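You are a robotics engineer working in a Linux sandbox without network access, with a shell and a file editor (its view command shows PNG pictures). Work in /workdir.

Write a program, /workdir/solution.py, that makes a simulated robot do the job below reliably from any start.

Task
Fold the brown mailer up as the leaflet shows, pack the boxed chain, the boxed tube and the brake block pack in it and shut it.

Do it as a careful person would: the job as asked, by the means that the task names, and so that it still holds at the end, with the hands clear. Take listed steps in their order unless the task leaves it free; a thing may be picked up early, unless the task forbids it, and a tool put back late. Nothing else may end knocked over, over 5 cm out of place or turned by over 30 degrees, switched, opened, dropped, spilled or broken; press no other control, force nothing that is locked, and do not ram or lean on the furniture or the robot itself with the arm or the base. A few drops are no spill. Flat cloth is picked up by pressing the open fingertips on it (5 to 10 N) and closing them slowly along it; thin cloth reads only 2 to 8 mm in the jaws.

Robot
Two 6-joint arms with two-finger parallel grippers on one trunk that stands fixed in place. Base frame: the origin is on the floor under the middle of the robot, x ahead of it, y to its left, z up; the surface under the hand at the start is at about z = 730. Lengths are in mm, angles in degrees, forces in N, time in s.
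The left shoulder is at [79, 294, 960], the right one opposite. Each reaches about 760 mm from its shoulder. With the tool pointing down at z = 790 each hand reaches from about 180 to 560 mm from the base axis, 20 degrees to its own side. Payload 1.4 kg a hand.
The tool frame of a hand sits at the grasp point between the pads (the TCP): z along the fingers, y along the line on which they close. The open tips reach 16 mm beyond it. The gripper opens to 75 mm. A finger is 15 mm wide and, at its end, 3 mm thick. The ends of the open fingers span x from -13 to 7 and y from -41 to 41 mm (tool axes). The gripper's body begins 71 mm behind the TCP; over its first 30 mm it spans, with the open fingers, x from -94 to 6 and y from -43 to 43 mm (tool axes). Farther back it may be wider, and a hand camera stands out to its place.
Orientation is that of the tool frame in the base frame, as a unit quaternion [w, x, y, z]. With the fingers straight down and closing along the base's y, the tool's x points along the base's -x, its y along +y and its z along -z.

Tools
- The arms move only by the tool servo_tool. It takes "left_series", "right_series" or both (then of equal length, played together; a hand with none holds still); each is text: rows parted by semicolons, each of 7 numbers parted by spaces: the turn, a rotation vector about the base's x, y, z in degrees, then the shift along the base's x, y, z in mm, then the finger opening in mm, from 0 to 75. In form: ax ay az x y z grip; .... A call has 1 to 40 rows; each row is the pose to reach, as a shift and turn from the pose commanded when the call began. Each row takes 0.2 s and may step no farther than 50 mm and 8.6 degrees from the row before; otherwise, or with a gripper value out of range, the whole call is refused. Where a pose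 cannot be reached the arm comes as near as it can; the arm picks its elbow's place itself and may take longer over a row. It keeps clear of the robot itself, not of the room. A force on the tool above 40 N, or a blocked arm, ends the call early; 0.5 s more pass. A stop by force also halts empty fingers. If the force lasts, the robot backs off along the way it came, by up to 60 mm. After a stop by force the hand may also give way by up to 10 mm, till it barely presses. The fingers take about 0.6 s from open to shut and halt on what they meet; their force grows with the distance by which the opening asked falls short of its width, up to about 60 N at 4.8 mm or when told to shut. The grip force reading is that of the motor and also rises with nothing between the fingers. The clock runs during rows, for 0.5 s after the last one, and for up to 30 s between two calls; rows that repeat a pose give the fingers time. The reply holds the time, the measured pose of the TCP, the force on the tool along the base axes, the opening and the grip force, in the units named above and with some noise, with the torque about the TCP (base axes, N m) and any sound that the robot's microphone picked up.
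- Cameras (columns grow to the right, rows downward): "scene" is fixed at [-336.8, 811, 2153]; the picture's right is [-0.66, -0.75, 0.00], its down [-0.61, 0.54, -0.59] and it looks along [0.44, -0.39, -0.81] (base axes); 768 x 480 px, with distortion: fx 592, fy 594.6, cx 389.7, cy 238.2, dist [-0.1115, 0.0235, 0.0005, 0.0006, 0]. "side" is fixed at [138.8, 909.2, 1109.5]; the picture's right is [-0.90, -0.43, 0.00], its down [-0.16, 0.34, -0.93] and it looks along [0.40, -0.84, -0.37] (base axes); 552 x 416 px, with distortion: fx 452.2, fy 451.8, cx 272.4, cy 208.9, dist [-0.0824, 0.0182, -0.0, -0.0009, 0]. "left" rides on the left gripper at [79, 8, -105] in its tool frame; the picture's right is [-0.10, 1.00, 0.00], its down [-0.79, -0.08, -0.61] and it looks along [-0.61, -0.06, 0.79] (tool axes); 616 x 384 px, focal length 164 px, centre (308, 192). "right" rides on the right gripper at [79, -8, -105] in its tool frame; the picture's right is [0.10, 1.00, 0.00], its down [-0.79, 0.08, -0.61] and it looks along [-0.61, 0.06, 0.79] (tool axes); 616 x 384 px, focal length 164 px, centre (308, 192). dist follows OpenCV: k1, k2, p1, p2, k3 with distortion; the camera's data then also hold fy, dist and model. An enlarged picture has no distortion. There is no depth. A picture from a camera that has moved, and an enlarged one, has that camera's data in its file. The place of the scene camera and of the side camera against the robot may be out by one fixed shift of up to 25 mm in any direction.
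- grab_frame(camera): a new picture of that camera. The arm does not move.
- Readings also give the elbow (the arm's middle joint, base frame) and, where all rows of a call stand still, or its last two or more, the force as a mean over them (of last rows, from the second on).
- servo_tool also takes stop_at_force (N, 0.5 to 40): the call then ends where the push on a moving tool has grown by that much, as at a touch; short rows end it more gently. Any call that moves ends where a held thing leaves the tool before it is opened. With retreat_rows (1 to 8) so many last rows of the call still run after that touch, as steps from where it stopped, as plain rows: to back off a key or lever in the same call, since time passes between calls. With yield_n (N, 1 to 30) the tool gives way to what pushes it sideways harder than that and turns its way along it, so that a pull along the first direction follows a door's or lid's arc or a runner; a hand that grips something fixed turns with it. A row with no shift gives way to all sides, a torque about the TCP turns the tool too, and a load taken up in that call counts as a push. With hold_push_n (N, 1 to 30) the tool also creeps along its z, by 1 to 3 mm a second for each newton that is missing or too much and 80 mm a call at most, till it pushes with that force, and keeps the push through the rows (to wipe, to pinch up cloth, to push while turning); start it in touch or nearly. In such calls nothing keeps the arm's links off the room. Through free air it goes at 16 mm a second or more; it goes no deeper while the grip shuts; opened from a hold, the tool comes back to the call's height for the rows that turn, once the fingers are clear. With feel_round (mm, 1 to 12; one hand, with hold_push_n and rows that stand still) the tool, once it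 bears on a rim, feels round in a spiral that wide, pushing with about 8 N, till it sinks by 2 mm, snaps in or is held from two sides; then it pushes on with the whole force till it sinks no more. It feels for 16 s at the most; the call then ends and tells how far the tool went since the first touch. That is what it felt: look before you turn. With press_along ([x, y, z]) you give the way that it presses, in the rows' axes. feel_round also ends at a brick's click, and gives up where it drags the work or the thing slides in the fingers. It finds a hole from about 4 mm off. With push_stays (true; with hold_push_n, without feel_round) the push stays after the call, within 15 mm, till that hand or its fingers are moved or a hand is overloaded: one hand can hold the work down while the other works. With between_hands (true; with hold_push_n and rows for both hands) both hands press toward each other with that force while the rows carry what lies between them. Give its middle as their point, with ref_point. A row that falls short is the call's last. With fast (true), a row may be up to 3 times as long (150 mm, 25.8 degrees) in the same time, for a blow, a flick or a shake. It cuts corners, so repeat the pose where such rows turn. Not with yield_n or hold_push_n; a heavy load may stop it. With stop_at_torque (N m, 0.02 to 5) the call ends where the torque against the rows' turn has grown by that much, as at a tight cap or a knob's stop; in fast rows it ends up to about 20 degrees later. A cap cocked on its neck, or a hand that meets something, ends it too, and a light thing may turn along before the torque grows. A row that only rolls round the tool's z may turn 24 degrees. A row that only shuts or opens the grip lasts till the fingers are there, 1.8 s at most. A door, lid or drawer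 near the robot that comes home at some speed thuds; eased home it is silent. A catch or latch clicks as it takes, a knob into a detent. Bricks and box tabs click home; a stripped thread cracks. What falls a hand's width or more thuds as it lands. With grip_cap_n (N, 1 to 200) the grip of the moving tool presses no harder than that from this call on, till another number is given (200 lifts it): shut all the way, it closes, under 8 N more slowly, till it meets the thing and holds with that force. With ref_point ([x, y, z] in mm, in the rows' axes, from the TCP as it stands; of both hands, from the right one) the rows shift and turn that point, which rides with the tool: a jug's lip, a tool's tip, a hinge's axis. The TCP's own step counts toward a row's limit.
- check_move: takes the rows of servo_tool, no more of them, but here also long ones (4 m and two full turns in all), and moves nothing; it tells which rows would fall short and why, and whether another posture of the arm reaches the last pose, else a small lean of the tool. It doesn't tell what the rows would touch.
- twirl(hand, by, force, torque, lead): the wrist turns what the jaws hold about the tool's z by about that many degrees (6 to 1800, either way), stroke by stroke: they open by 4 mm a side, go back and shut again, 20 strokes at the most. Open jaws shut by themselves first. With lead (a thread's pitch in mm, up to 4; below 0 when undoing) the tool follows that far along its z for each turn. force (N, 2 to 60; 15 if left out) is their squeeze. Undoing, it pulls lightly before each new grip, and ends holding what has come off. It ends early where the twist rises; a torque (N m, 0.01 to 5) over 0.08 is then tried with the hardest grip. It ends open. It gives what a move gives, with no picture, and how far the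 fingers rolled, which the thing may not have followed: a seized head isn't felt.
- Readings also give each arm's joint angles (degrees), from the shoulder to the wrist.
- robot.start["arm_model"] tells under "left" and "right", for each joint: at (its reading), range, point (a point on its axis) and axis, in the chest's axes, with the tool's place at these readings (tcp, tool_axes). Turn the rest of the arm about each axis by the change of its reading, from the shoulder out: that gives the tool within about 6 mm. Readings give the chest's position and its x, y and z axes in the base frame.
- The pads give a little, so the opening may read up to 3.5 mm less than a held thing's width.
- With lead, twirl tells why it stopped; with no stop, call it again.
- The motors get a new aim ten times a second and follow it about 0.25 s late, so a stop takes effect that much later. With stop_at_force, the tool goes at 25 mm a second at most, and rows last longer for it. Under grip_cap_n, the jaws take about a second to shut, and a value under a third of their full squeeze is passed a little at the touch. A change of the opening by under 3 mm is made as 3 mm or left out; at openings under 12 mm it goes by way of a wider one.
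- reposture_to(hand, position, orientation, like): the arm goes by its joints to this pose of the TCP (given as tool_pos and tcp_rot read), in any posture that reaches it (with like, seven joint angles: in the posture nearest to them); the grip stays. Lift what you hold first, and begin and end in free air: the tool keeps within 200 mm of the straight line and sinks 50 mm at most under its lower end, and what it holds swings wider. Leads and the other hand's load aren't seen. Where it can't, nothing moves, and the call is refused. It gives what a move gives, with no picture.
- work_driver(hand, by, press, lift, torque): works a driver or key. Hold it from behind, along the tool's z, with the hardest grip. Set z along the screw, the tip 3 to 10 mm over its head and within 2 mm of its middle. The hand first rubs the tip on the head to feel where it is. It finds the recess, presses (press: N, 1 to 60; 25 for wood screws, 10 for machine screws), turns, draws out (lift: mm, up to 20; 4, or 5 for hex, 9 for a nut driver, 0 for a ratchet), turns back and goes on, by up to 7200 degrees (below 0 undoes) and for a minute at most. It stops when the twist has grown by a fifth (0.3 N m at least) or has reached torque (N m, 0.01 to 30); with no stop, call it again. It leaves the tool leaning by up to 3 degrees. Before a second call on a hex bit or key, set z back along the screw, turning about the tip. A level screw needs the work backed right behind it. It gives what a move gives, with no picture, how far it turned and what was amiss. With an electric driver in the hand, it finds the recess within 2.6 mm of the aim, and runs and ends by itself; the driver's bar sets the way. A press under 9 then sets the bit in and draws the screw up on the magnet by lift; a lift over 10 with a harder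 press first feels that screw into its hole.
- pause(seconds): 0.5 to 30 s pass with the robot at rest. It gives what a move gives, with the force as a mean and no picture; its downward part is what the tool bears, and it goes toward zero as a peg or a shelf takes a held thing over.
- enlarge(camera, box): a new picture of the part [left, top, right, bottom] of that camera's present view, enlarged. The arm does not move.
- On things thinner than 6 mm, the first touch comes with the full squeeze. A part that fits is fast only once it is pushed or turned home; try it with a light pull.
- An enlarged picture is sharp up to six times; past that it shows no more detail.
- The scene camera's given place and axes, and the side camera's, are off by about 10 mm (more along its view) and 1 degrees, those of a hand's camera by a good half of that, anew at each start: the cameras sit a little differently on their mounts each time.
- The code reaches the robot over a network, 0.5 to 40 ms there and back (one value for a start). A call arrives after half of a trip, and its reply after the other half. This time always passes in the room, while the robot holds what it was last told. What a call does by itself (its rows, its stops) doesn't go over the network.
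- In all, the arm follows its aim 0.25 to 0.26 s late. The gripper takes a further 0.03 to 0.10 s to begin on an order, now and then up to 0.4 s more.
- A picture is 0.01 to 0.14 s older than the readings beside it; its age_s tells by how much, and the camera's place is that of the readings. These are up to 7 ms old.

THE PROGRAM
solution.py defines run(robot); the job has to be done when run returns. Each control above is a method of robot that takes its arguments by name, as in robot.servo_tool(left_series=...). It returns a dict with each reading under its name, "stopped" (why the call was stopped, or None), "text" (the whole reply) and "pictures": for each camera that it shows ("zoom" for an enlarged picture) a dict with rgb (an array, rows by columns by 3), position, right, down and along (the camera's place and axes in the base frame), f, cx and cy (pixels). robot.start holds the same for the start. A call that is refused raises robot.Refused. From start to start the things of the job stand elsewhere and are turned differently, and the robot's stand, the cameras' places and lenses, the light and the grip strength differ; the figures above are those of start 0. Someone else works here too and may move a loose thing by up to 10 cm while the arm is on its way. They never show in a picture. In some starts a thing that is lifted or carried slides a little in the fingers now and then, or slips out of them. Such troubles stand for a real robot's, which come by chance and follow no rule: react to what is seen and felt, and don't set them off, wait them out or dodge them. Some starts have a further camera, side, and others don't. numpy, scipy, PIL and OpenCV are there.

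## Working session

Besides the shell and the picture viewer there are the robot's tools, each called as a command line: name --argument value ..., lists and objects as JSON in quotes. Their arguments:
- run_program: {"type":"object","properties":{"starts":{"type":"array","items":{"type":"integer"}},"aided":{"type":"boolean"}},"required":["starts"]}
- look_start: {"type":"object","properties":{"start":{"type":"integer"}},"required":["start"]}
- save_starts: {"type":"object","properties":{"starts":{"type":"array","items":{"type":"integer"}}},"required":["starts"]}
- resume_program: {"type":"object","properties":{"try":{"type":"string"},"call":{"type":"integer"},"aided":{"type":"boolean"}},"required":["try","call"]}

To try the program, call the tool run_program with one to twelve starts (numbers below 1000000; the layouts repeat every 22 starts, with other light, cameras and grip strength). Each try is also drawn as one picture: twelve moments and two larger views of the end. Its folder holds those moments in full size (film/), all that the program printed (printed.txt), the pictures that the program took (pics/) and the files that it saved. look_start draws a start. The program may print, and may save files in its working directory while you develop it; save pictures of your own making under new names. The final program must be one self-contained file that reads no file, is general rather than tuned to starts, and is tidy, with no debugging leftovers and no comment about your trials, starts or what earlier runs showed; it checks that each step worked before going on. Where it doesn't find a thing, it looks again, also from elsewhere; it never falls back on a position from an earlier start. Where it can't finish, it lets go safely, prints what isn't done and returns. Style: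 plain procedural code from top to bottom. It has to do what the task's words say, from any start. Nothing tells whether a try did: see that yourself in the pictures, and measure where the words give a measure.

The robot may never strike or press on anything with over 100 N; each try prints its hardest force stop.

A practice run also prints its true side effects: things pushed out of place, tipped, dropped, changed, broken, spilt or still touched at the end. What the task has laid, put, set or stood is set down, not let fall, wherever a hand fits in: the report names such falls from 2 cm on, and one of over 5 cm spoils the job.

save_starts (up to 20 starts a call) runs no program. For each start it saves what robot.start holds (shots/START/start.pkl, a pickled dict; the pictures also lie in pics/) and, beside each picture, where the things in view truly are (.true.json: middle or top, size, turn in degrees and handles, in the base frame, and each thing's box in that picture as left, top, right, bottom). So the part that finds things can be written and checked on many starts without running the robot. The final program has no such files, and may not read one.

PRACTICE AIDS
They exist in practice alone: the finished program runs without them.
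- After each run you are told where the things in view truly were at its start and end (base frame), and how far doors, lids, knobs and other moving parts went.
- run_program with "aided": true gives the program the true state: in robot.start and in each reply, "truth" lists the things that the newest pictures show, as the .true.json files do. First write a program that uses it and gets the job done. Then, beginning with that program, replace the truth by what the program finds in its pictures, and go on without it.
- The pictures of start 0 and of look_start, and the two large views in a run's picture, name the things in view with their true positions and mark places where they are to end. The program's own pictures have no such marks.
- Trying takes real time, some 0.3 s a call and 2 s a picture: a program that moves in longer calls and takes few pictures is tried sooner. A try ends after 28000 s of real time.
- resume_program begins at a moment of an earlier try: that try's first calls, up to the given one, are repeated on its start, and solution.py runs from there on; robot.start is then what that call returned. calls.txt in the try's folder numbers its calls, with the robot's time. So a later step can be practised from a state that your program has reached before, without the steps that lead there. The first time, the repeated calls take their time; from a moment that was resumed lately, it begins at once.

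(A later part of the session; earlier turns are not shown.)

run_program --starts '[145,146,147,148,149,150,151,152,153,154,162,164]'

```text
start 145: the program ran to its end; ended at 1116 s after 506 calls; force stops 0; side effects: none; picture: runs/116_start145/film.png
truly, at the start (base frame, mm): brown mailer middle [467.0, 256.0, 731.0], turned -61.0 degrees; boxed chain middle [573.0, -206.0, 749.0], turned 99.0 degrees; brown mailer inside top [470.0, 258.0, 733.0], turned -61.0 degrees; boxed tube middle [491.0, -217.0, 755.0], turned 96.0 degrees; brake block pack middle [648.0, -195.0, 748.0], turned 98.0 degrees; brown mailer front wall middle [389.0, 212.0, 731.0], turned to 0.0 degrees (shut 90.0, open 0.0); brown mailer left front ear middle [331.0, 319.0, 731.0], turned to -0.0 degrees (shut 90.0, open 0.0); brown mailer right front ear middle [449.0, 107.0, 731.0], turned to -0.0 degrees (shut 90.0, open 0.0); brown mailer left outer wall middle [404.0, 368.0, 731.0], turned to -0.0 degrees (shut 90.0, open 0.0); brown mailer right outer wall middle [529.0, 143.0, 731.0], turned to -0.0 degrees (shut 90.0, open 0.0); brown mailer left wall top middle [388.0, 398.0, 731.0], turned to 0.0 degrees (shut 90.0, open 0.0); brown mailer right wall top middle [546.0, 113.0, 731.0], turned to 0.0 degrees (shut 90.0, open 0.0); brown mailer left inner wall middle [372.0, 427.0, 731.0], turned to 0.0 degrees (shut 90.0, open 0.0); brown mailer right inner wall middle [562.0, 84.0, 731.0], turned to 0.0 degrees (shut 90.0, open 0.0); brown mailer back wall middle [545.0, 299.0, 731.0], turned to -0.0 degrees (shut 90.0, open 0.0); brown mailer left back ear middle [485.0, 404.0, 731.0], turned to 0.0 degrees (shut 90.0, open 0.0)
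truly, at the end (base frame, mm): brown mailer middle [432.0, 148.0, 731.0], turned -115.0 degrees; boxed chain middle [433.0, 144.0, 743.0], turned -23.0 degrees; brown mailer inside top [435.0, 146.0, 733.0], turned -115.0 degrees; boxed tube middle [453.0, 201.0, 749.0], turned -24.0 degrees; brake block pack middle [410.0, 91.0, 742.0], turned -26.0 degrees; brown mailer left front ear middle [442.0, 248.0, 761.0], turned to 89.5 degrees (shut 90.0, open 0.0); brown mailer left wall top middle [472.0, 234.0, 793.0], turned to 80.4 degrees (shut 90.0, open 0.0); brown mailer left outer wall middle [473.0, 237.0, 762.0], turned to 89.6 degrees (shut 90.0, open 0.0); brown mailer left lid wing middle [469.0, 226.0, 768.0], turned to 90.9 degrees (shut 90.0, open 0.0); brown mailer left inner wall middle [470.0, 231.0, 764.0], turned to 98.9 degrees (shut 90.0, open 0.0); brown mailer front wall middle [378.0, 173.0, 762.0], turned to 89.2 degrees (shut 90.0, open 0.0); brown mailer tuck flap middle [381.0, 172.0, 761.0], turned to 88.5 degrees (shut 90.0, open 0.0); brown mailer left back ear middle [501.0, 220.0, 760.0], turned to 89.5 degrees (shut 90.0, open 0.0); brown mailer lid middle [432.0, 148.0, 790.0], turned to 91.1 degrees (shut 90.0, open 0.0); brown mailer right front ear middle [361.0, 76.0, 761.0], turned to 89.5 degrees (shut 90.0, open 0.0); brown mailer back wall middle [484.0, 123.0, 762.0], turned to 91.2 degrees (shut 90.0, open 0.0)
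truly, parts that move: brown mailer front wall turns from 90 (shut) to 0 (open) degrees: 0 at the start, 0 to 131.9 on the way, 89.2 at the end; brown mailer left front ear turns from 90 (shut) to 0 (open) degrees: -0 at the start, -0.3 to 150.4 on the way, 89.5 at the end; brown mailer right front ear turns from 90 (shut) to 0 (open) degrees: -0 at the start, -0.1 to 149.1 on the way, 89.5 at the end; brown mailer left outer wall turns from 90 (shut) to 0 (open) degrees: -0 at the start, -0 to 90.4 on the way, 89.6 at the end; brown mailer right outer wall turns from 90 (shut) to 0 (open) degrees: -0 at the start, -0 to 90.4 on the way, 89.6 at the end; brown mailer left wall top turns from 90 (shut) to 0 (open) degrees: 0 at the start, 0 to 98.4 on the way, 80.4 at the end; brown mailer right wall top turns from 90 (shut) to 0 (open) degrees: 0 at the start, 0 to 99.7 on the way, 80.9 at the end; brown mailer left inner wall turns from 90 (shut) to 0 (open) degrees: 0 at the start, 0 to 100.5 on the way, 98.9 at the end

start 146: the program ran to its end; ended at 1100 s after 486 calls; force stops 0; side effects: none; picture: runs/116_start146/film.png
truly, at the start (base frame, mm): brown mailer middle [473.0, 173.0, 731.0], turned -167.0 degrees; boxed chain middle [411.0, -276.0, 749.0], turned 20.0 degrees; brown mailer inside top [474.0, 169.0, 733.0], turned -167.0 degrees; boxed tube middle [384.0, -198.0, 755.0], turned 17.0 degrees; brake block pack middle [435.0, -348.0, 748.0], turned 19.0 degrees; brown mailer right wall top middle [314.0, 136.0, 731.0], turned to 0.0 degrees (shut 90.0, open 0.0); brown mailer right inner wall middle [282.0, 129.0, 731.0], turned to 0.0 degrees (shut 90.0, open 0.0); brown mailer right outer wall middle [347.0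, 144.0, 731.0], turned to -0.0 degrees (shut 90.0, open 0.0); brown mailer right back ear middle [375.0, 60.0, 731.0], turned to 0.0 degrees (shut 90.0, open 0.0); brown mailer right front ear middle [335.0, 231.0, 731.0], turned to -0.0 degrees (shut 90.0, open 0.0); brown mailer right lid wing middle [407.0, -26.0, 731.0], turned to 0.0 degrees (shut 90.0, open 0.0); brown mailer back wall middle [493.0, 86.0, 731.0], turned to -0.0 degrees (shut 90.0, open 0.0); brown mailer front wall middle [453.0, 260.0, 731.0], turned to 0.0 degrees (shut 90.0, open 0.0); bicycle spares board middle [410.0, -274.0, 734.0], turned 19.0 degrees; brown mailer lid middle [513.0, 0.0, 731.0], turned to -0.0 degrees (shut 90.0, open 0.0); brown mailer left outer wall middle [599.0, 202.0, 731.0], turned to -0.0 degrees (shut 90.0, open 0.0)
truly, at the end (base frame, mm): brown mailer middle [442.0, 136.0, 731.0], turned -122.0 degrees; boxed chain middle [444.0, 136.0, 743.0], turned -31.0 degrees; brown mailer inside top [445.0, 134.0, 733.0], turned -122.0 degrees; boxed tube middle [411.0, 90.0, 749.0], turned -33.0 degrees; brake block pack middle [482.0, 182.0, 742.0], turned -32.0 degrees; bicycle spares board middle [410.0, -274.0, 734.0], turned 19.0 degrees; brown mailer left front ear middle [464.0, 234.0, 761.0], turned to 89.5 degrees (shut 90.0, open 0.0); brown mailer left wall top middle [492.0, 217.0, 793.0], turned to 81.3 degrees (shut 90.0, open 0.0); brown mailer front wall middle [391.0, 168.0, 762.0], turned to 89.4 degrees (shut 90.0, open 0.0); brown mailer tuck flap middle [394.0, 166.0, 761.0], turned to 88.3 degrees (shut 90.0, open 0.0); brown mailer left lid wing middle [488.0, 209.0, 768.0], turned to 92.0 degrees (shut 90.0, open 0.0); brown mailer left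 outer wall middle [494.0, 220.0, 762.0], turned to 89.6 degrees (shut 90.0, open 0.0); brown mailer left inner wall middle [490.0, 214.0, 764.0], turned to 98.0 degrees (shut 90.0, open 0.0); brown mailer lid middle [442.0, 136.0, 790.0], turned to 91.3 degrees (shut 90.0, open 0.0); brown mailer left back ear middle [519.0, 200.0, 760.0], turned to 89.5 degrees (shut 90.0, open 0.0); brown mailer right front ear middle [363.0, 73.0, 761.0], turned to 89.5 degrees (shut 90.0, open 0.0)
truly, parts that move: brown mailer right wall top turns from 90 (shut) to 0 (open) degrees: 0 at the start, 0 to 99.5 on the way, 82.2 at the end; brown mailer right inner wall turns from 90 (shut) to 0 (open) degrees: 0 at the start, 0 to 104.5 on the way, 97 at the end; brown mailer right outer wall turns from 90 (shut) to 0 (open) degrees: -0 at the start, -0 to 90.4 on the way, 89.6 at the end; brown mailer right back ear turns from 90 (shut) to 0 (open) degrees: 0 at the start, 0 to 155.4 on the way, 89.5 at the end; brown mailer right front ear turns from 90 (shut) to 0 (open) degrees: -0 at the start, -0.5 to 149.1 on the way, 89.5 at the end; brown mailer right lid wing turns from 90 (shut) to 0 (open) degrees: 0 at the start, 0 to 156.6 on the way, 89.8 at the end; brown mailer back wall turns from 90 (shut) to 0 (open) degrees: -0 at the start, -0.1 to 91.3 on the way, 91 at the end; brown mailer front wall turns from 90 (shut) to 0 (open) degrees: 0 at the start, 0 to 131.6 on the way, 89.4 at the end

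start 147: the program ran to its end; ended at 1137 s after 510 calls; force stops 0; side effects: none; picture: runs/116_start147/film.png
truly, at the start (base frame, mm): brown mailer middle [417.0, 173.0, 731.0], turned -120.0 degrees; boxed chain middle [375.0, -252.0, 749.0], turned -27.0 degrees; brown mailer inside top [420.0, 171.0, 733.0], turned -120.0 degrees; boxed tube middle [414.0, -180.0, 755.0], turned -30.0 degrees; brake block pack middle [339.0, -319.0, 748.0], turned -28.0 degrees; brown mailer right outer wall middle [352.0, 61.0, 731.0], turned to -0.0 degrees (shut 90.0, open 0.0); brown mailer right wall top middle [335.0, 32.0, 731.0], turned to 0.0 degrees (shut 90.0, open 0.0); brown mailer right front ear middle [280.0, 112.0, 731.0], turned to -0.0 degrees (shut 90.0, open 0.0); brown mailer right inner wall middle [318.0, 3.0, 731.0], turned to 0.0 degrees (shut 90.0, open 0.0); brown mailer right back ear middle [432.0, 24.0, 731.0], turned to 0.0 degrees (shut 90.0, open 0.0); brown mailer front wall middle [339.0, 217.0, 731.0], turned to 0.0 degrees (shut 90.0, open 0.0); brown mailer back wall middle [494.0, 128.0, 731.0], turned to -0.0 degrees (shut 90.0, open 0.0); brown mailer right lid wing middle [516.0, -11.0, 731.0], turned to 0.0 degrees (shut 90.0, open 0.0); bicycle spares board middle [376.0, -250.0, 734.0], turned -28.0 degrees; brown mailer lid middle [570.0, 84.0, 731.0], turned to -0.0 degrees (shut 90.0, open 0.0); brown mailer left front ear middle [401.0, 322.0, 731.0], turned to -0.0 degrees (shut 90.0, open 0.0)
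truly, at the end (base frame, mm): brown mailer middle [433.0, 150.0, 731.0], turned -122.0 degrees; boxed chain middle [434.0, 152.0, 743.0], turned -33.0 degrees; brown mailer inside top [436.0, 148.0, 733.0], turned -122.0 degrees; boxed tube middle [403.0, 104.0, 749.0], turned -32.0 degrees; brake block pack middle [466.0, 198.0, 742.0], turned -33.0 degrees; bicycle spares board middle [376.0, -250.0, 734.0], turned -28.0 degrees; brown mailer left front ear middle [456.0, 248.0, 761.0], turned to 89.5 degrees (shut 90.0, open 0.0); brown mailer left wall top middle [484.0, 230.0, 793.0], turned to 80.9 degrees (shut 90.0, open 0.0); brown mailer front wall middle [383.0, 182.0, 762.0], turned to 89.2 degrees (shut 90.0, open 0.0); brown mailer tuck flap middle [385.0, 180.0, 761.0], turned to 88.5 degrees (shut 90.0, open 0.0); brown mailer left lid wing middle [480.0, 223.0, 768.0], turned to 89.4 degrees (shut 90.0, open 0.0); brown mailer left outer wall middle [486.0, 233.0, 762.0], turned to 89.6 degrees (shut 90.0, open 0.0); brown mailer left inner wall middle [482.0, 227.0, 764.0], turned to 98.3 degrees (shut 90.0, open 0.0); brown mailer lid middle [433.0, 150.0, 790.0], turned to 91.1 degrees (shut 90.0, open 0.0); brown mailer left back ear middle [511.0, 213.0, 760.0], turned to 89.5 degrees (shut 90.0, open 0.0); brown mailer right front ear middle [354.0, 87.0, 761.0], turned to 89.5 degrees (shut 90.0, open 0.0)
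truly, parts that move: brown mailer right outer wall turns from 90 (shut) to 0 (open) degrees: -0 at the start, -0 to 90.4 on the way, 89.6 at the end; brown mailer right wall top turns from 90 (shut) to 0 (open) degrees: 0 at the start, 0 to 98.9 on the way, 81.2 at the end; brown mailer right front ear turns from 90 (shut) to 0 (open) degrees: -0 at the start, -0.1 to 151.7 on the way, 89.5 at the end; brown mailer right inner wall turns from 90 (shut) to 0 (open) degrees: 0 at the start, 0 to 107 on the way, 98 at the end; brown mailer right back ear turns from 90 (shut) to 0 (open) degrees: 0 at the start, 0 to 154.3 on the way, 89.5 at the end; brown mailer front wall turns from 90 (shut) to 0 (open) degrees: 0 at the start, 0 to 127.3 on the way, 89.2 at the end; brown mailer back wall turns from 90 (shut) to 0 (open) degrees: -0 at the start, -0.1 to 91.3 on the way, 91.2 at the end; brown mailer right lid wing turns from 90 (shut) to 0 (open) degrees: 0 at the start, 0 to 152.9 on the way, 89 at the end
setback: the fingers missed the brake block pack

start 148: the program ran to its end; ended at 1134 s after 512 calls; force stops 3, the hardest at 58 N; side effects: none; picture: runs/116_start148/film.png
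truly, at the start (base frame, mm): brown mailer middle [445.0, 162.0, 731.0], turned -106.0 degrees; boxed chain middle [477.0, -334.0, 749.0], turned -146.0 degrees; brown mailer inside top [449.0, 161.0, 733.0], turned -106.0 degrees; boxed tube middle [521.0, -403.0, 755.0], turned -149.0 degrees; brake block pack middle [436.0, -270.0, 748.0], turned -147.0 degrees; brown mailer right front ear middle [327.0, 70.0, 731.0], turned to -0.0 degrees (shut 90.0, open 0.0); brown mailer right inner wall middle [391.0, -26.0, 731.0], turned to 0.0 degrees (shut 90.0, open 0.0); brown mailer right outer wall middle [410.0, 38.0, 731.0], turned to -0.0 degrees (shut 90.0, open 0.0); brown mailer right wall top middle [400.0, 6.0, 731.0], turned to 0.0 degrees (shut 90.0, open 0.0); brown mailer front wall middle [360.0, 187.0, 731.0], turned to 0.0 degrees (shut 90.0, open 0.0); bicycle spares board middle [478.0, -335.0, 734.0], turned -147.0 degrees; brown mailer right back ear middle [497.0, 21.0, 731.0], turned to 0.0 degrees (shut 90.0, open 0.0); brown mailer back wall middle [532.0, 137.0, 731.0], turned to -0.0 degrees (shut 90.0, open 0.0); brown mailer left front ear middle [394.0, 303.0, 731.0], turned to -0.0 degrees (shut 90.0, open 0.0); brown mailer right lid wing middle [587.0, 8.0, 731.0], turned to 0.0 degrees (shut 90.0, open 0.0); brown mailer left outer wall middle [481.0, 286.0, 731.0], turned to -0.0 degrees (shut 90.0, open 0.0)
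truly, at the end (base frame, mm): brown mailer middle [436.0, 144.0, 731.0], turned -121.0 degrees; boxed chain middle [436.0, 148.0, 743.0], turned 150.0 degrees; brown mailer inside top [440.0, 142.0, 733.0], turned -121.0 degrees; boxed tube middle [404.0, 98.0, 749.0], turned 150.0 degrees; brake block pack middle [469.0, 195.0, 742.0], turned 149.0 degrees; bicycle spares board middle [478.0, -335.0, 734.0], turned -147.0 degrees; brown mailer left front ear middle [457.0, 242.0, 761.0], turned to 89.5 degrees (shut 90.0, open 0.0); brown mailer left wall top middle [486.0, 225.0, 793.0], turned to 80.2 degrees (shut 90.0, open 0.0); brown mailer front wall middle [386.0, 175.0, 762.0], turned to 89.4 degrees (shut 90.0, open 0.0); brown mailer tuck flap middle [388.0, 173.0, 761.0], turned to 88.3 degrees (shut 90.0, open 0.0); brown mailer left outer wall middle [487.0, 228.0, 762.0], turned to 89.6 degrees (shut 90.0, open 0.0); brown mailer left lid wing middle [482.0, 218.0, 768.0], turned to 91.6 degrees (shut 90.0, open 0.0); brown mailer left inner wall middle [484.0, 222.0, 764.0], turned to 99.0 degrees (shut 90.0, open 0.0); brown mailer lid middle [437.0, 144.0, 790.0], turned to 91.3 degrees (shut 90.0, open 0.0); brown mailer left back ear middle [513.0, 209.0, 760.0], turned to 89.5 degrees (shut 90.0, open 0.0); brown mailer right front ear middle [359.0, 80.0, 761.0], turned to 89.5 degrees (shut 90.0, open 0.0)
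truly, parts that move: brown mailer right front ear turns from 90 (shut) to 0 (open) degrees: -0 at the start, -0.4 to 151.9 on the way, 89.5 at the end; brown mailer right inner wall turns from 90 (shut) to 0 (open) degrees: 0 at the start, -0.1 to 100.3 on the way, 97 at the end; brown mailer right outer wall turns from 90 (shut) to 0 (open) degrees: -0 at the start, -0 to 90.4 on the way, 89.6 at the end; brown mailer right wall top turns from 90 (shut) to 0 (open) degrees: 0 at the start, -0.1 to 99.7 on the way, 82.3 at the end; brown mailer front wall turns from 90 (shut) to 0 (open) degrees: 0 at the start, 0 to 132 on the way, 89.4 at the end; brown mailer right back ear turns from 90 (shut) to 0 (open) degrees: 0 at the start, 0 to 152.5 on the way, 89.5 at the end; brown mailer back wall turns from 90 (shut) to 0 (open) degrees: -0 at the start, -0.1 to 91.3 on the way, 91 at the end; brown mailer left front ear turns from 90 (shut) to 0 (open) degrees: -0 at the start, -0 to 148.5 on the way, 89.5 at the end
setback: stopped in row 6 (left hand): the force on the tool passed its limit at 40 N (the readings are from after the stop); the commanded pose is now the measured one
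setback: stopped in row 2 (left hand): the force on the tool passed its limit at 40 N (the readings are from after the stop); the commanded pose is now the measured one
setback: stopped in row 5 (left hand): the force on the tool passed its limit at 58 N (the readings are from after the stop); the commanded pose is now the measured one
setback: the fingers missed the brake block pack

start 149: the program ran to its end; ended at 1096 s after 491 calls; force stops 0; side effects: none; picture: runs/116_start149/film.png
truly, at the start (base frame, mm): brown mailer middle [447.0, 290.0, 731.0], turned -102.0 degrees; boxed chain middle [563.0, -94.0, 749.0], turned -120.0 degrees; brown mailer inside top [451.0, 289.0, 733.0], turned -102.0 degrees; boxed tube middle [633.0, -137.0, 755.0], turned -123.0 degrees; brake block pack middle [498.0, -54.0, 748.0], turned -121.0 degrees; brown mailer right front ear middle [335.0, 191.0, 731.0], turned to -0.0 degrees (shut 90.0, open 0.0); brown mailer right wall top middle [412.0, 131.0, 731.0], turned to 0.0 degrees (shut 90.0, open 0.0); brown mailer right outer wall middle [419.0, 164.0, 731.0], turned to -0.0 degrees (shut 90.0, open 0.0); brown mailer right inner wall middle [405.0, 98.0, 731.0], turned to 0.0 degrees (shut 90.0, open 0.0); brown mailer front wall middle [360.0, 309.0, 731.0], turned to 0.0 degrees (shut 90.0, open 0.0); brown mailer right back ear middle [507.0, 153.0, 731.0], turned to 0.0 degrees (shut 90.0, open 0.0); brown mailer back wall middle [535.0, 271.0, 731.0], turned to -0.0 degrees (shut 90.0, open 0.0); brown mailer left front ear middle [387.0, 427.0, 731.0], turned to -0.0 degrees (shut 90.0, open 0.0); brown mailer right lid wing middle [598.0, 145.0, 731.0], turned to 0.0 degrees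 (shut 90.0, open 0.0); brown mailer left outer wall middle [475.0, 416.0, 731.0], turned to -0.0 degrees (shut 90.0, open 0.0); brown mailer lid middle [621.0, 252.0, 731.0], turned to -0.0 degrees (shut 90.0, open 0.0)
truly, at the end (base frame, mm): brown mailer middle [444.0, 145.0, 731.0], turned -119.0 degrees; boxed chain middle [441.0, 150.0, 743.0], turned 152.0 degrees; brown mailer inside top [448.0, 143.0, 733.0], turned -119.0 degrees; boxed tube middle [413.0, 97.0, 749.0], turned 150.0 degrees; brake block pack middle [478.0, 197.0, 742.0], turned 148.0 degrees; brown mailer left front ear middle [462.0, 244.0, 761.0], turned to 89.5 degrees (shut 90.0, open 0.0); brown mailer left wall top middle [491.0, 228.0, 793.0], turned to 81.1 degrees (shut 90.0, open 0.0); brown mailer front wall middle [393.0, 174.0, 762.0], turned to 89.2 degrees (shut 90.0, open 0.0); brown mailer tuck flap middle [395.0, 172.0, 761.0], turned to 88.5 degrees (shut 90.0, open 0.0); brown mailer left lid wing middle [487.0, 220.0, 768.0], turned to 92.4 degrees (shut 90.0, open 0.0); brown mailer left outer wall middle [493.0, 231.0, 762.0], turned to 89.6 degrees (shut 90.0, open 0.0); brown mailer left inner wall middle [489.0, 224.0, 764.0], turned to 98.1 degrees (shut 90.0, open 0.0); brown mailer lid middle [445.0, 145.0, 790.0], turned to 91.1 degrees (shut 90.0, open 0.0); brown mailer left back ear middle [519.0, 212.0, 760.0], turned to 89.5 degrees (shut 90.0, open 0.0); brown mailer right front ear middle [369.0, 78.0, 761.0], turned to 89.5 degrees (shut 90.0, open 0.0); brown mailer right wall top middle [398.0, 62.0, 793.0], turned to 81.8 degrees (shut 90.0, open 0.0)
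truly, parts that move: brown mailer right front ear turns from 90 (shut) to 0 (open) degrees: -0 at the start, -0.5 to 150 on the way, 89.5 at the end; brown mailer right wall top turns from 90 (shut) to 0 (open) degrees: 0 at the start, 0 to 98.9 on the way, 81.8 at the end; brown mailer right outer wall turns from 90 (shut) to 0 (open) degrees: -0 at the start, -0 to 90.4 on the way, 89.6 at the end; brown mailer right inner wall turns from 90 (shut) to 0 (open) degrees: 0 at the start, 0 to 107.5 on the way, 97.4 at the end; brown mailer front wall turns from 90 (shut) to 0 (open) degrees: 0 at the start, 0 to 131.7 on the way, 89.2 at the end; brown mailer right back ear turns from 90 (shut) to 0 (open) degrees: 0 at the start, 0 to 153.5 on the way, 89.5 at the end; brown mailer back wall turns from 90 (shut) to 0 (open) degrees: -0 at the start, -0.1 to 91.3 on the way, 91.2 at the end; brown mailer left front ear turns from 90 (shut) to 0 (open) degrees: -0 at the start, -0.1 to 147.7 on the way, 89.5 at the end

start 150: the program ran to its end; ended at 1087 s after 495 calls; force stops 1, the hardest at 42 N; side effects: none; picture: runs/116_start150/film.png
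truly, at the start (base frame, mm): brown mailer middle [405.0, 272.0, 731.0], turned 28.0 degrees; boxed chain middle [469.0, -96.0, 749.0], turned -113.0 degrees; brown mailer inside top [403.0, 275.0, 733.0], turned 28.0 degrees; boxed tube middle [543.0, -130.0, 755.0], turned -116.0 degrees; brake block pack middle [399.0, -65.0, 748.0], turned -114.0 degrees; brown mailer left front ear middle [340.0, 137.0, 731.0], turned to -0.0 degrees (shut 90.0, open 0.0); brown mailer left outer wall middle [291.0, 211.0, 731.0], turned to -0.0 degrees (shut 90.0, open 0.0); brown mailer left wall top middle [261.0, 195.0, 731.0], turned to 0.0 degrees (shut 90.0, open 0.0); brown mailer front wall middle [447.0, 193.0, 731.0], turned to 0.0 degrees (shut 90.0, open 0.0); brown mailer left inner wall middle [232.0, 179.0, 731.0], turned to 0.0 degrees (shut 90.0, open 0.0); brown mailer left back ear middle [257.0, 292.0, 731.0], turned to 0.0 degrees (shut 90.0, open 0.0); brown mailer back wall middle [363.0, 351.0, 731.0], turned to -0.0 degrees (shut 90.0, open 0.0); brown mailer right front ear middle [553.0, 251.0, 731.0], turned to -0.0 degrees (shut 90.0, open 0.0); brown mailer right outer wall middle [519.0, 333.0, 731.0], turned to -0.0 degrees (shut 90.0, open 0.0); brown mailer left lid wing middle [224.0, 377.0, 731.0], turned to 0.0 degrees (shut 90.0, open 0.0); brown mailer lid middle [321.0, 428.0, 731.0], turned to -0.0 degrees (shut 90.0, open 0.0)
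truly, at the end (base frame, mm): brown mailer middle [433.0, 161.0, 731.0], turned -124.0 degrees; boxed chain middle [435.0, 163.0, 743.0], turned 147.0 degrees; brown mailer inside top [436.0, 159.0, 733.0], turned -124.0 degrees; boxed tube middle [401.0, 115.0, 749.0], turned 146.0 degrees; brake block pack middle [468.0, 210.0, 742.0], turned 145.0 degrees; brown mailer left front ear middle [458.0, 258.0, 761.0], turned to 89.5 degrees (shut 90.0, open 0.0); brown mailer left wall top middle [485.0, 240.0, 793.0], turned to 81.5 degrees (shut 90.0, open 0.0); brown mailer front wall middle [383.0, 194.0, 762.0], turned to 89.2 degrees (shut 90.0, open 0.0); brown mailer tuck flap middle [386.0, 192.0, 761.0], turned to 88.5 degrees (shut 90.0, open 0.0); brown mailer left lid wing middle [481.0, 233.0, 768.0], turned to 89.5 degrees (shut 90.0, open 0.0); brown mailer left outer wall middle [487.0, 243.0, 762.0], turned to 89.6 degrees (shut 90.0, open 0.0); brown mailer left inner wall middle [483.0, 237.0, 763.0], turned to 97.7 degrees (shut 90.0, open 0.0); brown mailer lid middle [433.0, 161.0, 790.0], turned to 91.1 degrees (shut 90.0, open 0.0); brown mailer left back ear middle [512.0, 222.0, 760.0], turned to 89.5 degrees (shut 90.0, open 0.0); brown mailer right front ear middle [352.0, 100.0, 761.0], turned to 89.5 degrees (shut 90.0, open 0.0); brown mailer right wall top middle [380.0, 82.0, 793.0], turned to 82.1 degrees (shut 90.0, open 0.0)
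truly, parts that move: brown mailer left front ear turns from 90 (shut) to 0 (open) degrees: -0 at the start, -0.4 to 149.8 on the way, 89.5 at the end; brown mailer left outer wall turns from 90 (shut) to 0 (open) degrees: -0 at the start, -0 to 90.4 on the way, 89.6 at the end; brown mailer left wall top turns from 90 (shut) to 0 (open) degrees: 0 at the start, 0 to 99.4 on the way, 81.5 at the end; brown mailer front wall turns from 90 (shut) to 0 (open) degrees: 0 at the start, 0 to 131.3 on the way, 89.2 at the end; brown mailer left inner wall turns from 90 (shut) to 0 (open) degrees: 0 at the start, 0 to 109.4 on the way, 97.7 at the end; brown mailer left back ear turns from 90 (shut) to 0 (open) degrees: 0 at the start, 0 to 152.4 on the way, 89.5 at the end; brown mailer back wall turns from 90 (shut) to 0 (open) degrees: -0 at the start, -0.1 to 91.3 on the way, 91.2 at the end; brown mailer right front ear turns from 90 (shut) to 0 (open) degrees: -0 at the start, -0.3 to 149 on the way, 89.5 at the end
setback: the fingers missed the brake block pack

start 151: the program ran to its end; ended at 1069 s after 493 calls; force stops 0; side effects: none; picture: runs/116_start151/film.png
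truly, at the start (base frame, mm): brown mailer middle [419.0, 173.0, 731.0], turned 159.0 degrees; boxed chain middle [324.0, -197.0, 749.0], turned 80.0 degrees; brown mailer inside top [418.0, 169.0, 733.0], turned 159.0 degrees; boxed tube middle [243.0, -182.0, 755.0], turned 77.0 degrees; brake block pack middle [399.0, -212.0, 748.0], turned 79.0 degrees; bicycle spares board middle [322.0, -197.0, 734.0], turned 79.0 degrees; brown mailer tuck flap middle [325.0, -71.0, 731.0], turned to -0.0 degrees (shut 90.0, open 0.0); brown mailer right back ear middle [275.0, 134.0, 731.0], turned to 0.0 degrees (shut 90.0, open 0.0); brown mailer right lid wing middle [253.0, 46.0, 731.0], turned to 0.0 degrees (shut 90.0, open 0.0); brown mailer left lid wing middle [457.0, -33.0, 731.0], turned to 0.0 degrees (shut 90.0, open 0.0); brown mailer lid middle [355.0, 7.0, 731.0], turned to -0.0 degrees (shut 90.0, open 0.0); brown mailer back wall middle [387.0, 89.0, 731.0], turned to -0.0 degrees (shut 90.0, open 0.0); brown mailer right outer wall middle [299.0, 219.0, 731.0], turned to -0.0 degrees (shut 90.0, open 0.0); brown mailer right wall top middle [268.0, 232.0, 731.0], turned to 0.0 degrees (shut 90.0, open 0.0); brown mailer right inner wall middle [237.0, 244.0, 731.0], turned to 0.0 degrees (shut 90.0, open 0.0); brown mailer left back ear middle [500.0, 47.0, 731.0], turned to 0.0 degrees (shut 90.0, open 0.0)
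truly, at the end (base frame, mm): brown mailer middle [434.0, 134.0, 731.0], turned -117.0 degrees; boxed chain middle [435.0, 137.0, 743.0], turned -27.0 degrees; brown mailer inside top [437.0, 132.0, 733.0], turned -117.0 degrees; boxed tube middle [406.0, 87.0, 749.0], turned -26.0 degrees; brake block pack middle [464.0, 187.0, 742.0], turned -27.0 degrees; brown mailer left front ear middle [447.0, 234.0, 761.0], turned to 89.5 degrees (shut 90.0, open 0.0); brown mailer left wall top middle [477.0, 219.0, 793.0], turned to 81.9 degrees (shut 90.0, open 0.0); brown mailer left outer wall middle [478.0, 222.0, 762.0], turned to 89.6 degrees (shut 90.0, open 0.0); brown mailer left lid wing middle [474.0, 212.0, 768.0], turned to 89.0 degrees (shut 90.0, open 0.0); brown mailer left inner wall middle [475.0, 215.0, 763.0], turned to 97.3 degrees (shut 90.0, open 0.0); bicycle spares board middle [322.0, -197.0, 734.0], turned 79.0 degrees; brown mailer front wall middle [381.0, 161.0, 762.0], turned to 89.3 degrees (shut 90.0, open 0.0); brown mailer tuck flap middle [384.0, 159.0, 761.0], turned to 88.2 degrees (shut 90.0, open 0.0); brown mailer left back ear middle [506.0, 204.0, 760.0], turned to 89.5 degrees (shut 90.0, open 0.0); brown mailer lid middle [434.0, 134.0, 790.0], turned to 91.4 degrees (shut 90.0, open 0.0); brown mailer back wall middle [486.0, 107.0, 762.0], turned to 90.9 degrees (shut 90.0, open 0.0)
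truly, parts that move: brown mailer tuck flap turns from 90 (shut) to 0 (open) degrees: -0 at the start, -4.2 to 123.5 on the way, 88.2 at the end; brown mailer right back ear turns from 90 (shut) to 0 (open) degrees: 0 at the start, 0 to 154.8 on the way, 89.5 at the end; brown mailer right lid wing turns from 90 (shut) to 0 (open) degrees: 0 at the start, 0 to 157.6 on the way, 90.4 at the end; brown mailer left lid wing turns from 90 (shut) to 0 (open) degrees: 0 at the start, 0 to 151.2 on the way, 89 at the end; brown mailer lid turns from 90 (shut) to 0 (open) degrees: -0 at the start, -1.7 to 91.4 on the way, 91.4 at the end; brown mailer back wall turns from 90 (shut) to 0 (open) degrees: -0 at the start, -0.1 to 91.3 on the way, 90.9 at the end; brown mailer right outer wall turns from 90 (shut) to 0 (open) degrees: -0 at the start, -0 to 90.4 on the way, 89.6 at the end; brown mailer right wall top turns from 90 (shut) to 0 (open) degrees: 0 at the start, -0.1 to 99.6 on the way, 80.9 at the end
setback: the left hand does not reach [292. 188. 779.]

start 152: the program ran to its end; ended at 1178 s after 530 calls; force stops 0; side effects: none; picture: runs/116_start152/film.png
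truly, at the start (base frame, mm): brown mailer middle [402.0, 140.0, 731.0], turned -28.0 degrees; boxed chain middle [474.0, -193.0, 749.0], turned 92.0 degrees; brown mailer inside top [404.0, 144.0, 733.0], turned -28.0 degrees; boxed tube middle [392.0, -195.0, 755.0], turned 89.0 degrees; brake block pack middle [550.0, -192.0, 748.0], turned 91.0 degrees; brown mailer front wall middle [360.0, 61.0, 731.0], turned to 0.0 degrees (shut 90.0, open 0.0); brown mailer left front ear middle [254.0, 119.0, 731.0], turned to -0.0 degrees (shut 90.0, open 0.0); brown mailer left outer wall middle [288.0, 201.0, 731.0], turned to -0.0 degrees (shut 90.0, open 0.0); brown mailer left wall top middle [259.0, 217.0, 731.0], turned to -0.0 degrees (shut 90.0, open 0.0); brown mailer left inner wall middle [229.0, 232.0, 731.0], turned to -0.0 degrees (shut 90.0, open 0.0); brown mailer right front ear middle [468.0, 5.0, 731.0], turned to -0.0 degrees (shut 90.0, open 0.0); brown mailer back wall middle [444.0, 219.0, 731.0], turned to -0.0 degrees (shut 90.0, open 0.0); brown mailer left back ear middle [337.0, 275.0, 731.0], turned to 0.0 degrees (shut 90.0, open 0.0); brown mailer right outer wall middle [516.0, 79.0, 731.0], turned to -0.0 degrees (shut 90.0, open 0.0); brown mailer right wall top middle [546.0, 63.0, 731.0], turned to 0.0 degrees (shut 90.0, open 0.0); brown mailer right back ear middle [551.0, 161.0, 731.0], turned to 0.0 degrees (shut 90.0, open 0.0)
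truly, at the end (base frame, mm): brown mailer middle [444.0, 134.0, 731.0], turned -122.0 degrees; boxed chain middle [450.0, 136.0, 743.0], turned -32.0 degrees; brown mailer inside top [447.0, 132.0, 733.0], turned -122.0 degrees; boxed tube middle [417.0, 88.0, 749.0], turned -32.0 degrees; brake block pack middle [479.0, 183.0, 742.0], turned -32.0 degrees; brown mailer left front ear middle [465.0, 232.0, 761.0], turned to 89.5 degrees (shut 90.0, open 0.0); brown mailer left wall top middle [494.0, 215.0, 793.0], turned to 82.0 degrees (shut 90.0, open 0.0); brown mailer front wall middle [393.0, 165.0, 762.0], turned to 89.2 degrees (shut 90.0, open 0.0); brown mailer tuck flap middle [396.0, 164.0, 761.0], turned to 88.5 degrees (shut 90.0, open 0.0); brown mailer left lid wing middle [489.0, 207.0, 768.0], turned to 92.8 degrees (shut 90.0, open 0.0); brown mailer left outer wall middle [495.0, 218.0, 762.0], turned to 89.6 degrees (shut 90.0, open 0.0); brown mailer left inner wall middle [492.0, 212.0, 763.0], turned to 97.3 degrees (shut 90.0, open 0.0); brown mailer lid middle [444.0, 134.0, 790.0], turned to 91.1 degrees (shut 90.0, open 0.0); brown mailer left back ear middle [521.0, 198.0, 760.0], turned to 89.5 degrees (shut 90.0, open 0.0); bicycle spares board middle [472.0, -193.0, 734.0], turned 91.0 degrees; brown mailer right front ear middle [366.0, 70.0, 761.0], turned to 89.5 degrees (shut 90.0, open 0.0)
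truly, parts that move: brown mailer front wall turns from 90 (shut) to 0 (open) degrees: 0 at the start, 0 to 132.4 on the way, 89.2 at the end; brown mailer left front ear turns from 90 (shut) to 0 (open) degrees: -0 at the start, -0.3 to 148.8 on the way, 89.5 at the end; brown mailer left outer wall turns from 90 (shut) to 0 (open) degrees: -0 at the start, -0 to 90.4 on the way, 89.6 at the end; brown mailer left wall top turns from 90 (shut) to 0 (open) degrees: -0 at the start, -0.3 to 98.5 on the way, 82 at the end; brown mailer left inner wall turns from 90 (shut) to 0 (open) degrees: -0 at the start, -0.1 to 106.4 on the way, 97.3 at the end; brown mailer right front ear turns from 90 (shut) to 0 (open) degrees: -0 at the start, -0.5 to 150.6 on the way, 89.5 at the end; brown mailer back wall turns from 90 (shut) to 0 (open) degrees: -0 at the start, -0.1 to 91.3 on the way, 91.2 at the end; brown mailer left back ear turns from 90 (shut) to 0 (open) degrees: 0 at the start, 0 to 154.4 on the way, 89.5 at the end
setback: stopped in row 11 (left hand): the held thing left the tool; the commanded pose is now the measured one

start 153: the program ran to its end; ended at 1336 s after 626 calls; force stops 3, the hardest at 47 N; side effects: none; picture: runs/116_start153/film.png
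truly, at the start (base frame, mm): brown mailer middle [316.0, 225.0, 731.0], turned -109.0 degrees; boxed chain middle [472.0, -140.0, 749.0], turned 66.0 degrees; brown mailer inside top [319.0, 224.0, 733.0], turned -109.0 degrees; boxed tube middle [397.0, -105.0, 755.0], turned 63.0 degrees; brake block pack middle [541.0, -171.0, 748.0], turned 65.0 degrees; brown mailer right outer wall middle [274.0, 103.0, 731.0], turned to -0.0 degrees (shut 90.0, open 0.0); brown mailer front wall middle [231.0, 254.0, 731.0], turned to 0.0 degrees (shut 90.0, open 0.0); brown mailer right front ear middle [193.0, 139.0, 731.0], turned to -0.0 degrees (shut 90.0, open 0.0); brown mailer right wall top middle [263.0, 71.0, 731.0], turned to 0.0 degrees (shut 90.0, open 0.0); brown mailer back wall middle [400.0, 196.0, 731.0], turned to -0.0 degrees (shut 90.0, open 0.0); brown mailer right back ear middle [360.0, 82.0, 731.0], turned to 0.0 degrees (shut 90.0, open 0.0); brown mailer right inner wall middle [252.0, 39.0, 731.0], turned to 0.0 degrees (shut 90.0, open 0.0); brown mailer left outer wall middle [357.0, 347.0, 731.0], turned to -0.0 degrees (shut 90.0, open 0.0); brown mailer left front ear middle [271.0, 368.0, 731.0], turned to -0.0 degrees (shut 90.0, open 0.0); brown mailer left back ear middle [438.0, 311.0, 731.0], turned to 0.0 degrees (shut 90.0, open 0.0); brown mailer lid middle [484.0, 168.0, 731.0], turned to -0.0 degrees (shut 90.0, open 0.0)
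truly, at the end (base frame, mm): brown mailer middle [438.0, 142.0, 731.0], turned -120.0 degrees; boxed chain middle [438.0, 151.0, 743.0], turned -28.0 degrees; brown mailer inside top [442.0, 140.0, 733.0], turned -120.0 degrees; boxed tube middle [412.0, 98.0, 749.0], turned -30.0 degrees; brake block pack middle [467.0, 198.0, 742.0], turned -30.0 degrees; brown mailer left front ear middle [457.0, 241.0, 761.0], turned to 89.5 degrees (shut 90.0, open 0.0); brown mailer left wall top middle [486.0, 224.0, 793.0], turned to 81.7 degrees (shut 90.0, open 0.0); brown mailer front wall middle [387.0, 172.0, 762.0], turned to 89.2 degrees (shut 90.0, open 0.0); brown mailer tuck flap middle [389.0, 170.0, 761.0], turned to 88.5 degrees (shut 90.0, open 0.0); brown mailer left outer wall middle [487.0, 227.0, 762.0], turned to 89.6 degrees (shut 90.0, open 0.0); brown mailer left lid wing middle [482.0, 217.0, 768.0], turned to 90.3 degrees (shut 90.0, open 0.0); brown mailer left inner wall middle [484.0, 221.0, 763.0], turned to 97.5 degrees (shut 90.0, open 0.0); brown mailer lid middle [439.0, 142.0, 790.0], turned to 91.1 degrees (shut 90.0, open 0.0); brown mailer left back ear middle [514.0, 208.0, 760.0], turned to 89.5 degrees (shut 90.0, open 0.0); brown mailer right front ear middle [362.0, 76.0, 761.0], turned to 89.5 degrees (shut 90.0, open 0.0); brown mailer right wall top middle [391.0, 59.0, 793.0], turned to 81.0 degrees (shut 90.0, open 0.0)
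truly, parts that move: brown mailer right outer wall turns from 90 (shut) to 0 (open) degrees: -0 at the start, -0 to 90.4 on the way, 89.6 at the end; brown mailer front wall turns from 90 (shut) to 0 (open) degrees: 0 at the start, 0 to 127 on the way, 89.2 at the end; brown mailer right front ear turns from 90 (shut) to 0 (open) degrees: -0 at the start, -0.3 to 147.2 on the way, 89.5 at the end; brown mailer right wall top turns from 90 (shut) to 0 (open) degrees: 0 at the start, 0 to 98.5 on the way, 81 at the end; brown mailer back wall turns from 90 (shut) to 0 (open) degrees: -0 at the start, -0.1 to 91.3 on the way, 91.2 at the end; brown mailer right back ear turns from 90 (shut) to 0 (open) degrees: 0 at the start, 0 to 150.7 on the way, 89.5 at the end; brown mailer right inner wall turns from 90 (shut) to 0 (open) degrees: 0 at the start, 0 to 111.4 on the way, 98.2 at the end; brown mailer left outer wall turns from 90 (shut) to 0 (open) degrees: -0 at the start, -0 to 90.4 on the way, 89.6 at the end
setback: stopped in row 3 (left hand): the force on the tool passed its limit at 40 N (the readings are from after the stop); the commanded pose is now the measured one
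setback: stopped in row 3 (left hand): the force on the tool passed its limit at 47 N (the readings are from after the stop); the commanded pose is now the measured one

start 154: the program ran to its end; ended at 705 s after 343 calls; force stops 0; side effects: none; picture: runs/116_start154/film.png
truly, at the start (base frame, mm): brown mailer middle [407.0, 270.0, 731.0], turned -61.0 degrees; boxed chain middle [454.0, -181.0, 749.0], turned -156.0 degrees; brown mailer inside top [410.0, 272.0, 733.0], turned -61.0 degrees; boxed tube middle [486.0, -256.0, 755.0], turned -159.0 degrees; brake block pack middle [425.0, -111.0, 748.0], turned -157.0 degrees; brown mailer front wall middle [329.0, 226.0, 731.0], turned to 0.0 degrees (shut 90.0, open 0.0); brown mailer right front ear middle [389.0, 121.0, 731.0], turned to -0.0 degrees (shut 90.0, open 0.0); brown mailer left front ear middle [271.0, 333.0, 731.0], turned to -0.0 degrees (shut 90.0, open 0.0); brown mailer right outer wall middle [470.0, 157.0, 731.0], turned to -0.0 degrees (shut 90.0, open 0.0); brown mailer right wall top middle [486.0, 127.0, 731.0], turned to 0.0 degrees (shut 90.0, open 0.0); brown mailer right inner wall middle [502.0, 98.0, 731.0], turned to 0.0 degrees (shut 90.0, open 0.0); brown mailer left outer wall middle [344.0, 382.0, 731.0], turned to -0.0 degrees (shut 90.0, open 0.0); brown mailer back wall middle [485.0, 313.0, 731.0], turned to -0.0 degrees (shut 90.0, open 0.0); brown mailer left wall top middle [328.0, 412.0, 731.0], turned to 0.0 degrees (shut 90.0, open 0.0); brown mailer right back ear middle [543.0, 207.0, 731.0], turned to 0.0 degrees (shut 90.0, open 0.0); brown mailer left inner wall middle [311.0, 441.0, 731.0], turned to 0.0 degrees (shut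 90.0, open 0.0)
truly, at the end (base frame, mm): brown mailer middle [436.0, 134.0, 756.0], turned -68.0 degrees; boxed chain middle [454.0, -181.0, 749.0], turned -156.0 degrees; brown mailer inside top [440.0, 136.0, 756.0], turned -68.0 degrees; boxed tube middle [486.0, -256.0, 755.0], turned -159.0 degrees; brake block pack middle [425.0, -111.0, 748.0], turned -157.0 degrees; brown mailer left wall top middle [424.0, 232.0, 812.0], turned to 80.2 degrees (shut 90.0, open 0.0); brown mailer left front ear middle [384.0, 216.0, 797.0], turned to 89.5 degrees (shut 90.0, open 0.0); brown mailer left outer wall middle [411.0, 230.0, 784.0], turned to 89.6 degrees (shut 90.0, open 0.0); brown mailer left inner wall middle [414.0, 224.0, 786.0], turned to 99.0 degrees (shut 90.0, open 0.0); brown mailer left back ear middle [476.0, 253.0, 758.0], turned to 89.9 degrees (shut 90.0, open 0.0); brown mailer front wall middle [398.0, 119.0, 809.0], turned to 89.2 degrees (shut 90.0, open 0.0); brown mailer left lid wing middle [554.0, 301.0, 732.0], turned to 1.2 degrees (shut 90.0, open 0.0); bicycle spares board middle [455.0, -183.0, 734.0], turned -157.0 degrees; brown mailer back wall middle [514.0, 166.0, 732.0], turned to 25.2 degrees (shut 90.0, open 0.0); brown mailer lid middle [595.0, 199.0, 732.0], turned to -0.2 degrees (shut 90.0, open 0.0); brown mailer right wall top middle [496.0, 56.0, 812.0], turned to 78.7 degrees (shut 90.0, open 0.0)
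truly, parts that move: brown mailer front wall turns from 90 (shut) to 0 (open) degrees: 0 at the start, 0 to 131.7 on the way, 89.2 at the end; brown mailer right front ear turns from 90 (shut) to 0 (open) degrees: -0 at the start, -0 to 149.4 on the way, 89.5 at the end; brown mailer left front ear turns from 90 (shut) to 0 (open) degrees: -0 at the start, -0.6 to 148.3 on the way, 89.5 at the end; brown mailer right outer wall turns from 90 (shut) to 0 (open) degrees: -0 at the start, -0 to 90.4 on the way, 89.6 at the end; brown mailer right wall top turns from 90 (shut) to 0 (open) degrees: 0 at the start, 0 to 80.4 on the way, 78.7 at the end; brown mailer right inner wall turns from 90 (shut) to 0 (open) degrees: 0 at the start, 0 to 111.7 on the way, 100.5 at the end; brown mailer left outer wall turns from 90 (shut) to 0 (open) degrees: -0 at the start, -0 to 90.4 on the way, 89.6 at the end; brown mailer back wall turns from 90 (shut) to 0 (open) degrees: -0 at the start, -0.1 to 56.3 on the way, 25.2 at the end
Stopped: the mailer is not to be seen. Not done: lock the sides; pack the cartons; fold the lid's flaps; shut the lid.

start 162: the program ran to its end; ended at 1261 s after 573 calls; force stops 2, the hardest at 56 N; side effects: none; picture: runs/116_start162/film.png
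truly, at the start (base frame, mm): brown mailer middle [297.0, 132.0, 731.0], turned -70.0 degrees; boxed chain middle [501.0, -251.0, 749.0], turned 74.0 degrees; brown mailer inside top [301.0, 134.0, 733.0], turned -70.0 degrees; boxed tube middle [422.0, -227.0, 755.0], turned 71.0 degrees; brake block pack middle [573.0, -273.0, 748.0], turned 73.0 degrees; brown mailer right outer wall middle [342.0, 11.0, 731.0], turned to -0.0 degrees (shut 90.0, open 0.0); brown mailer back wall middle [381.0, 164.0, 731.0], turned to -0.0 degrees (shut 90.0, open 0.0); brown mailer right back ear middle [422.0, 50.0, 731.0], turned to 0.0 degrees (shut 90.0, open 0.0); brown mailer front wall middle [213.0, 101.0, 731.0], turned to 0.0 degrees (shut 90.0, open 0.0); brown mailer right wall top middle [354.0, -20.0, 731.0], turned to 0.0 degrees (shut 90.0, open 0.0); brown mailer right front ear middle [257.0, -12.0, 731.0], turned to -0.0 degrees (shut 90.0, open 0.0); bicycle spares board middle [499.0, -250.0, 734.0], turned 73.0 degrees; brown mailer right inner wall middle [365.0, -51.0, 731.0], turned to 0.0 degrees (shut 90.0, open 0.0); brown mailer lid middle [463.0, 194.0, 731.0], turned to -0.0 degrees (shut 90.0, open 0.0); brown mailer left outer wall middle [252.0, 253.0, 731.0], turned to -0.0 degrees (shut 90.0, open 0.0); brown mailer right lid wing middle [502.0, 92.0, 731.0], turned to 0.0 degrees (shut 90.0, open 0.0)
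truly, at the end (base frame, mm): brown mailer middle [420.0, 141.0, 731.0], turned -116.0 degrees; boxed chain middle [420.0, 147.0, 743.0], turned -24.0 degrees; brown mailer inside top [423.0, 139.0, 733.0], turned -116.0 degrees; boxed tube middle [391.0, 95.0, 749.0], turned -26.0 degrees; brake block pack middle [442.0, 198.0, 742.0], turned -25.0 degrees; brown mailer left front ear middle [432.0, 241.0, 761.0], turned to 89.5 degrees (shut 90.0, open 0.0); brown mailer left wall top middle [462.0, 227.0, 793.0], turned to 81.7 degrees (shut 90.0, open 0.0); brown mailer left outer wall middle [463.0, 230.0, 762.0], turned to 89.6 degrees (shut 90.0, open 0.0); brown mailer left lid wing middle [458.0, 219.0, 768.0], turned to 92.3 degrees (shut 90.0, open 0.0); brown mailer left inner wall middle [460.0, 223.0, 763.0], turned to 97.6 degrees (shut 90.0, open 0.0); brown mailer front wall middle [366.0, 167.0, 762.0], turned to 89.2 degrees (shut 90.0, open 0.0); brown mailer tuck flap middle [369.0, 166.0, 761.0], turned to 88.5 degrees (shut 90.0, open 0.0); brown mailer left back ear middle [490.0, 213.0, 760.0], turned to 89.5 degrees (shut 90.0, open 0.0); brown mailer lid middle [420.0, 141.0, 790.0], turned to 91.1 degrees (shut 90.0, open 0.0); bicycle spares board middle [499.0, -250.0, 734.0], turned 73.0 degrees; brown mailer back wall middle [472.0, 116.0, 762.0], turned to 91.2 degrees (shut 90.0, open 0.0)
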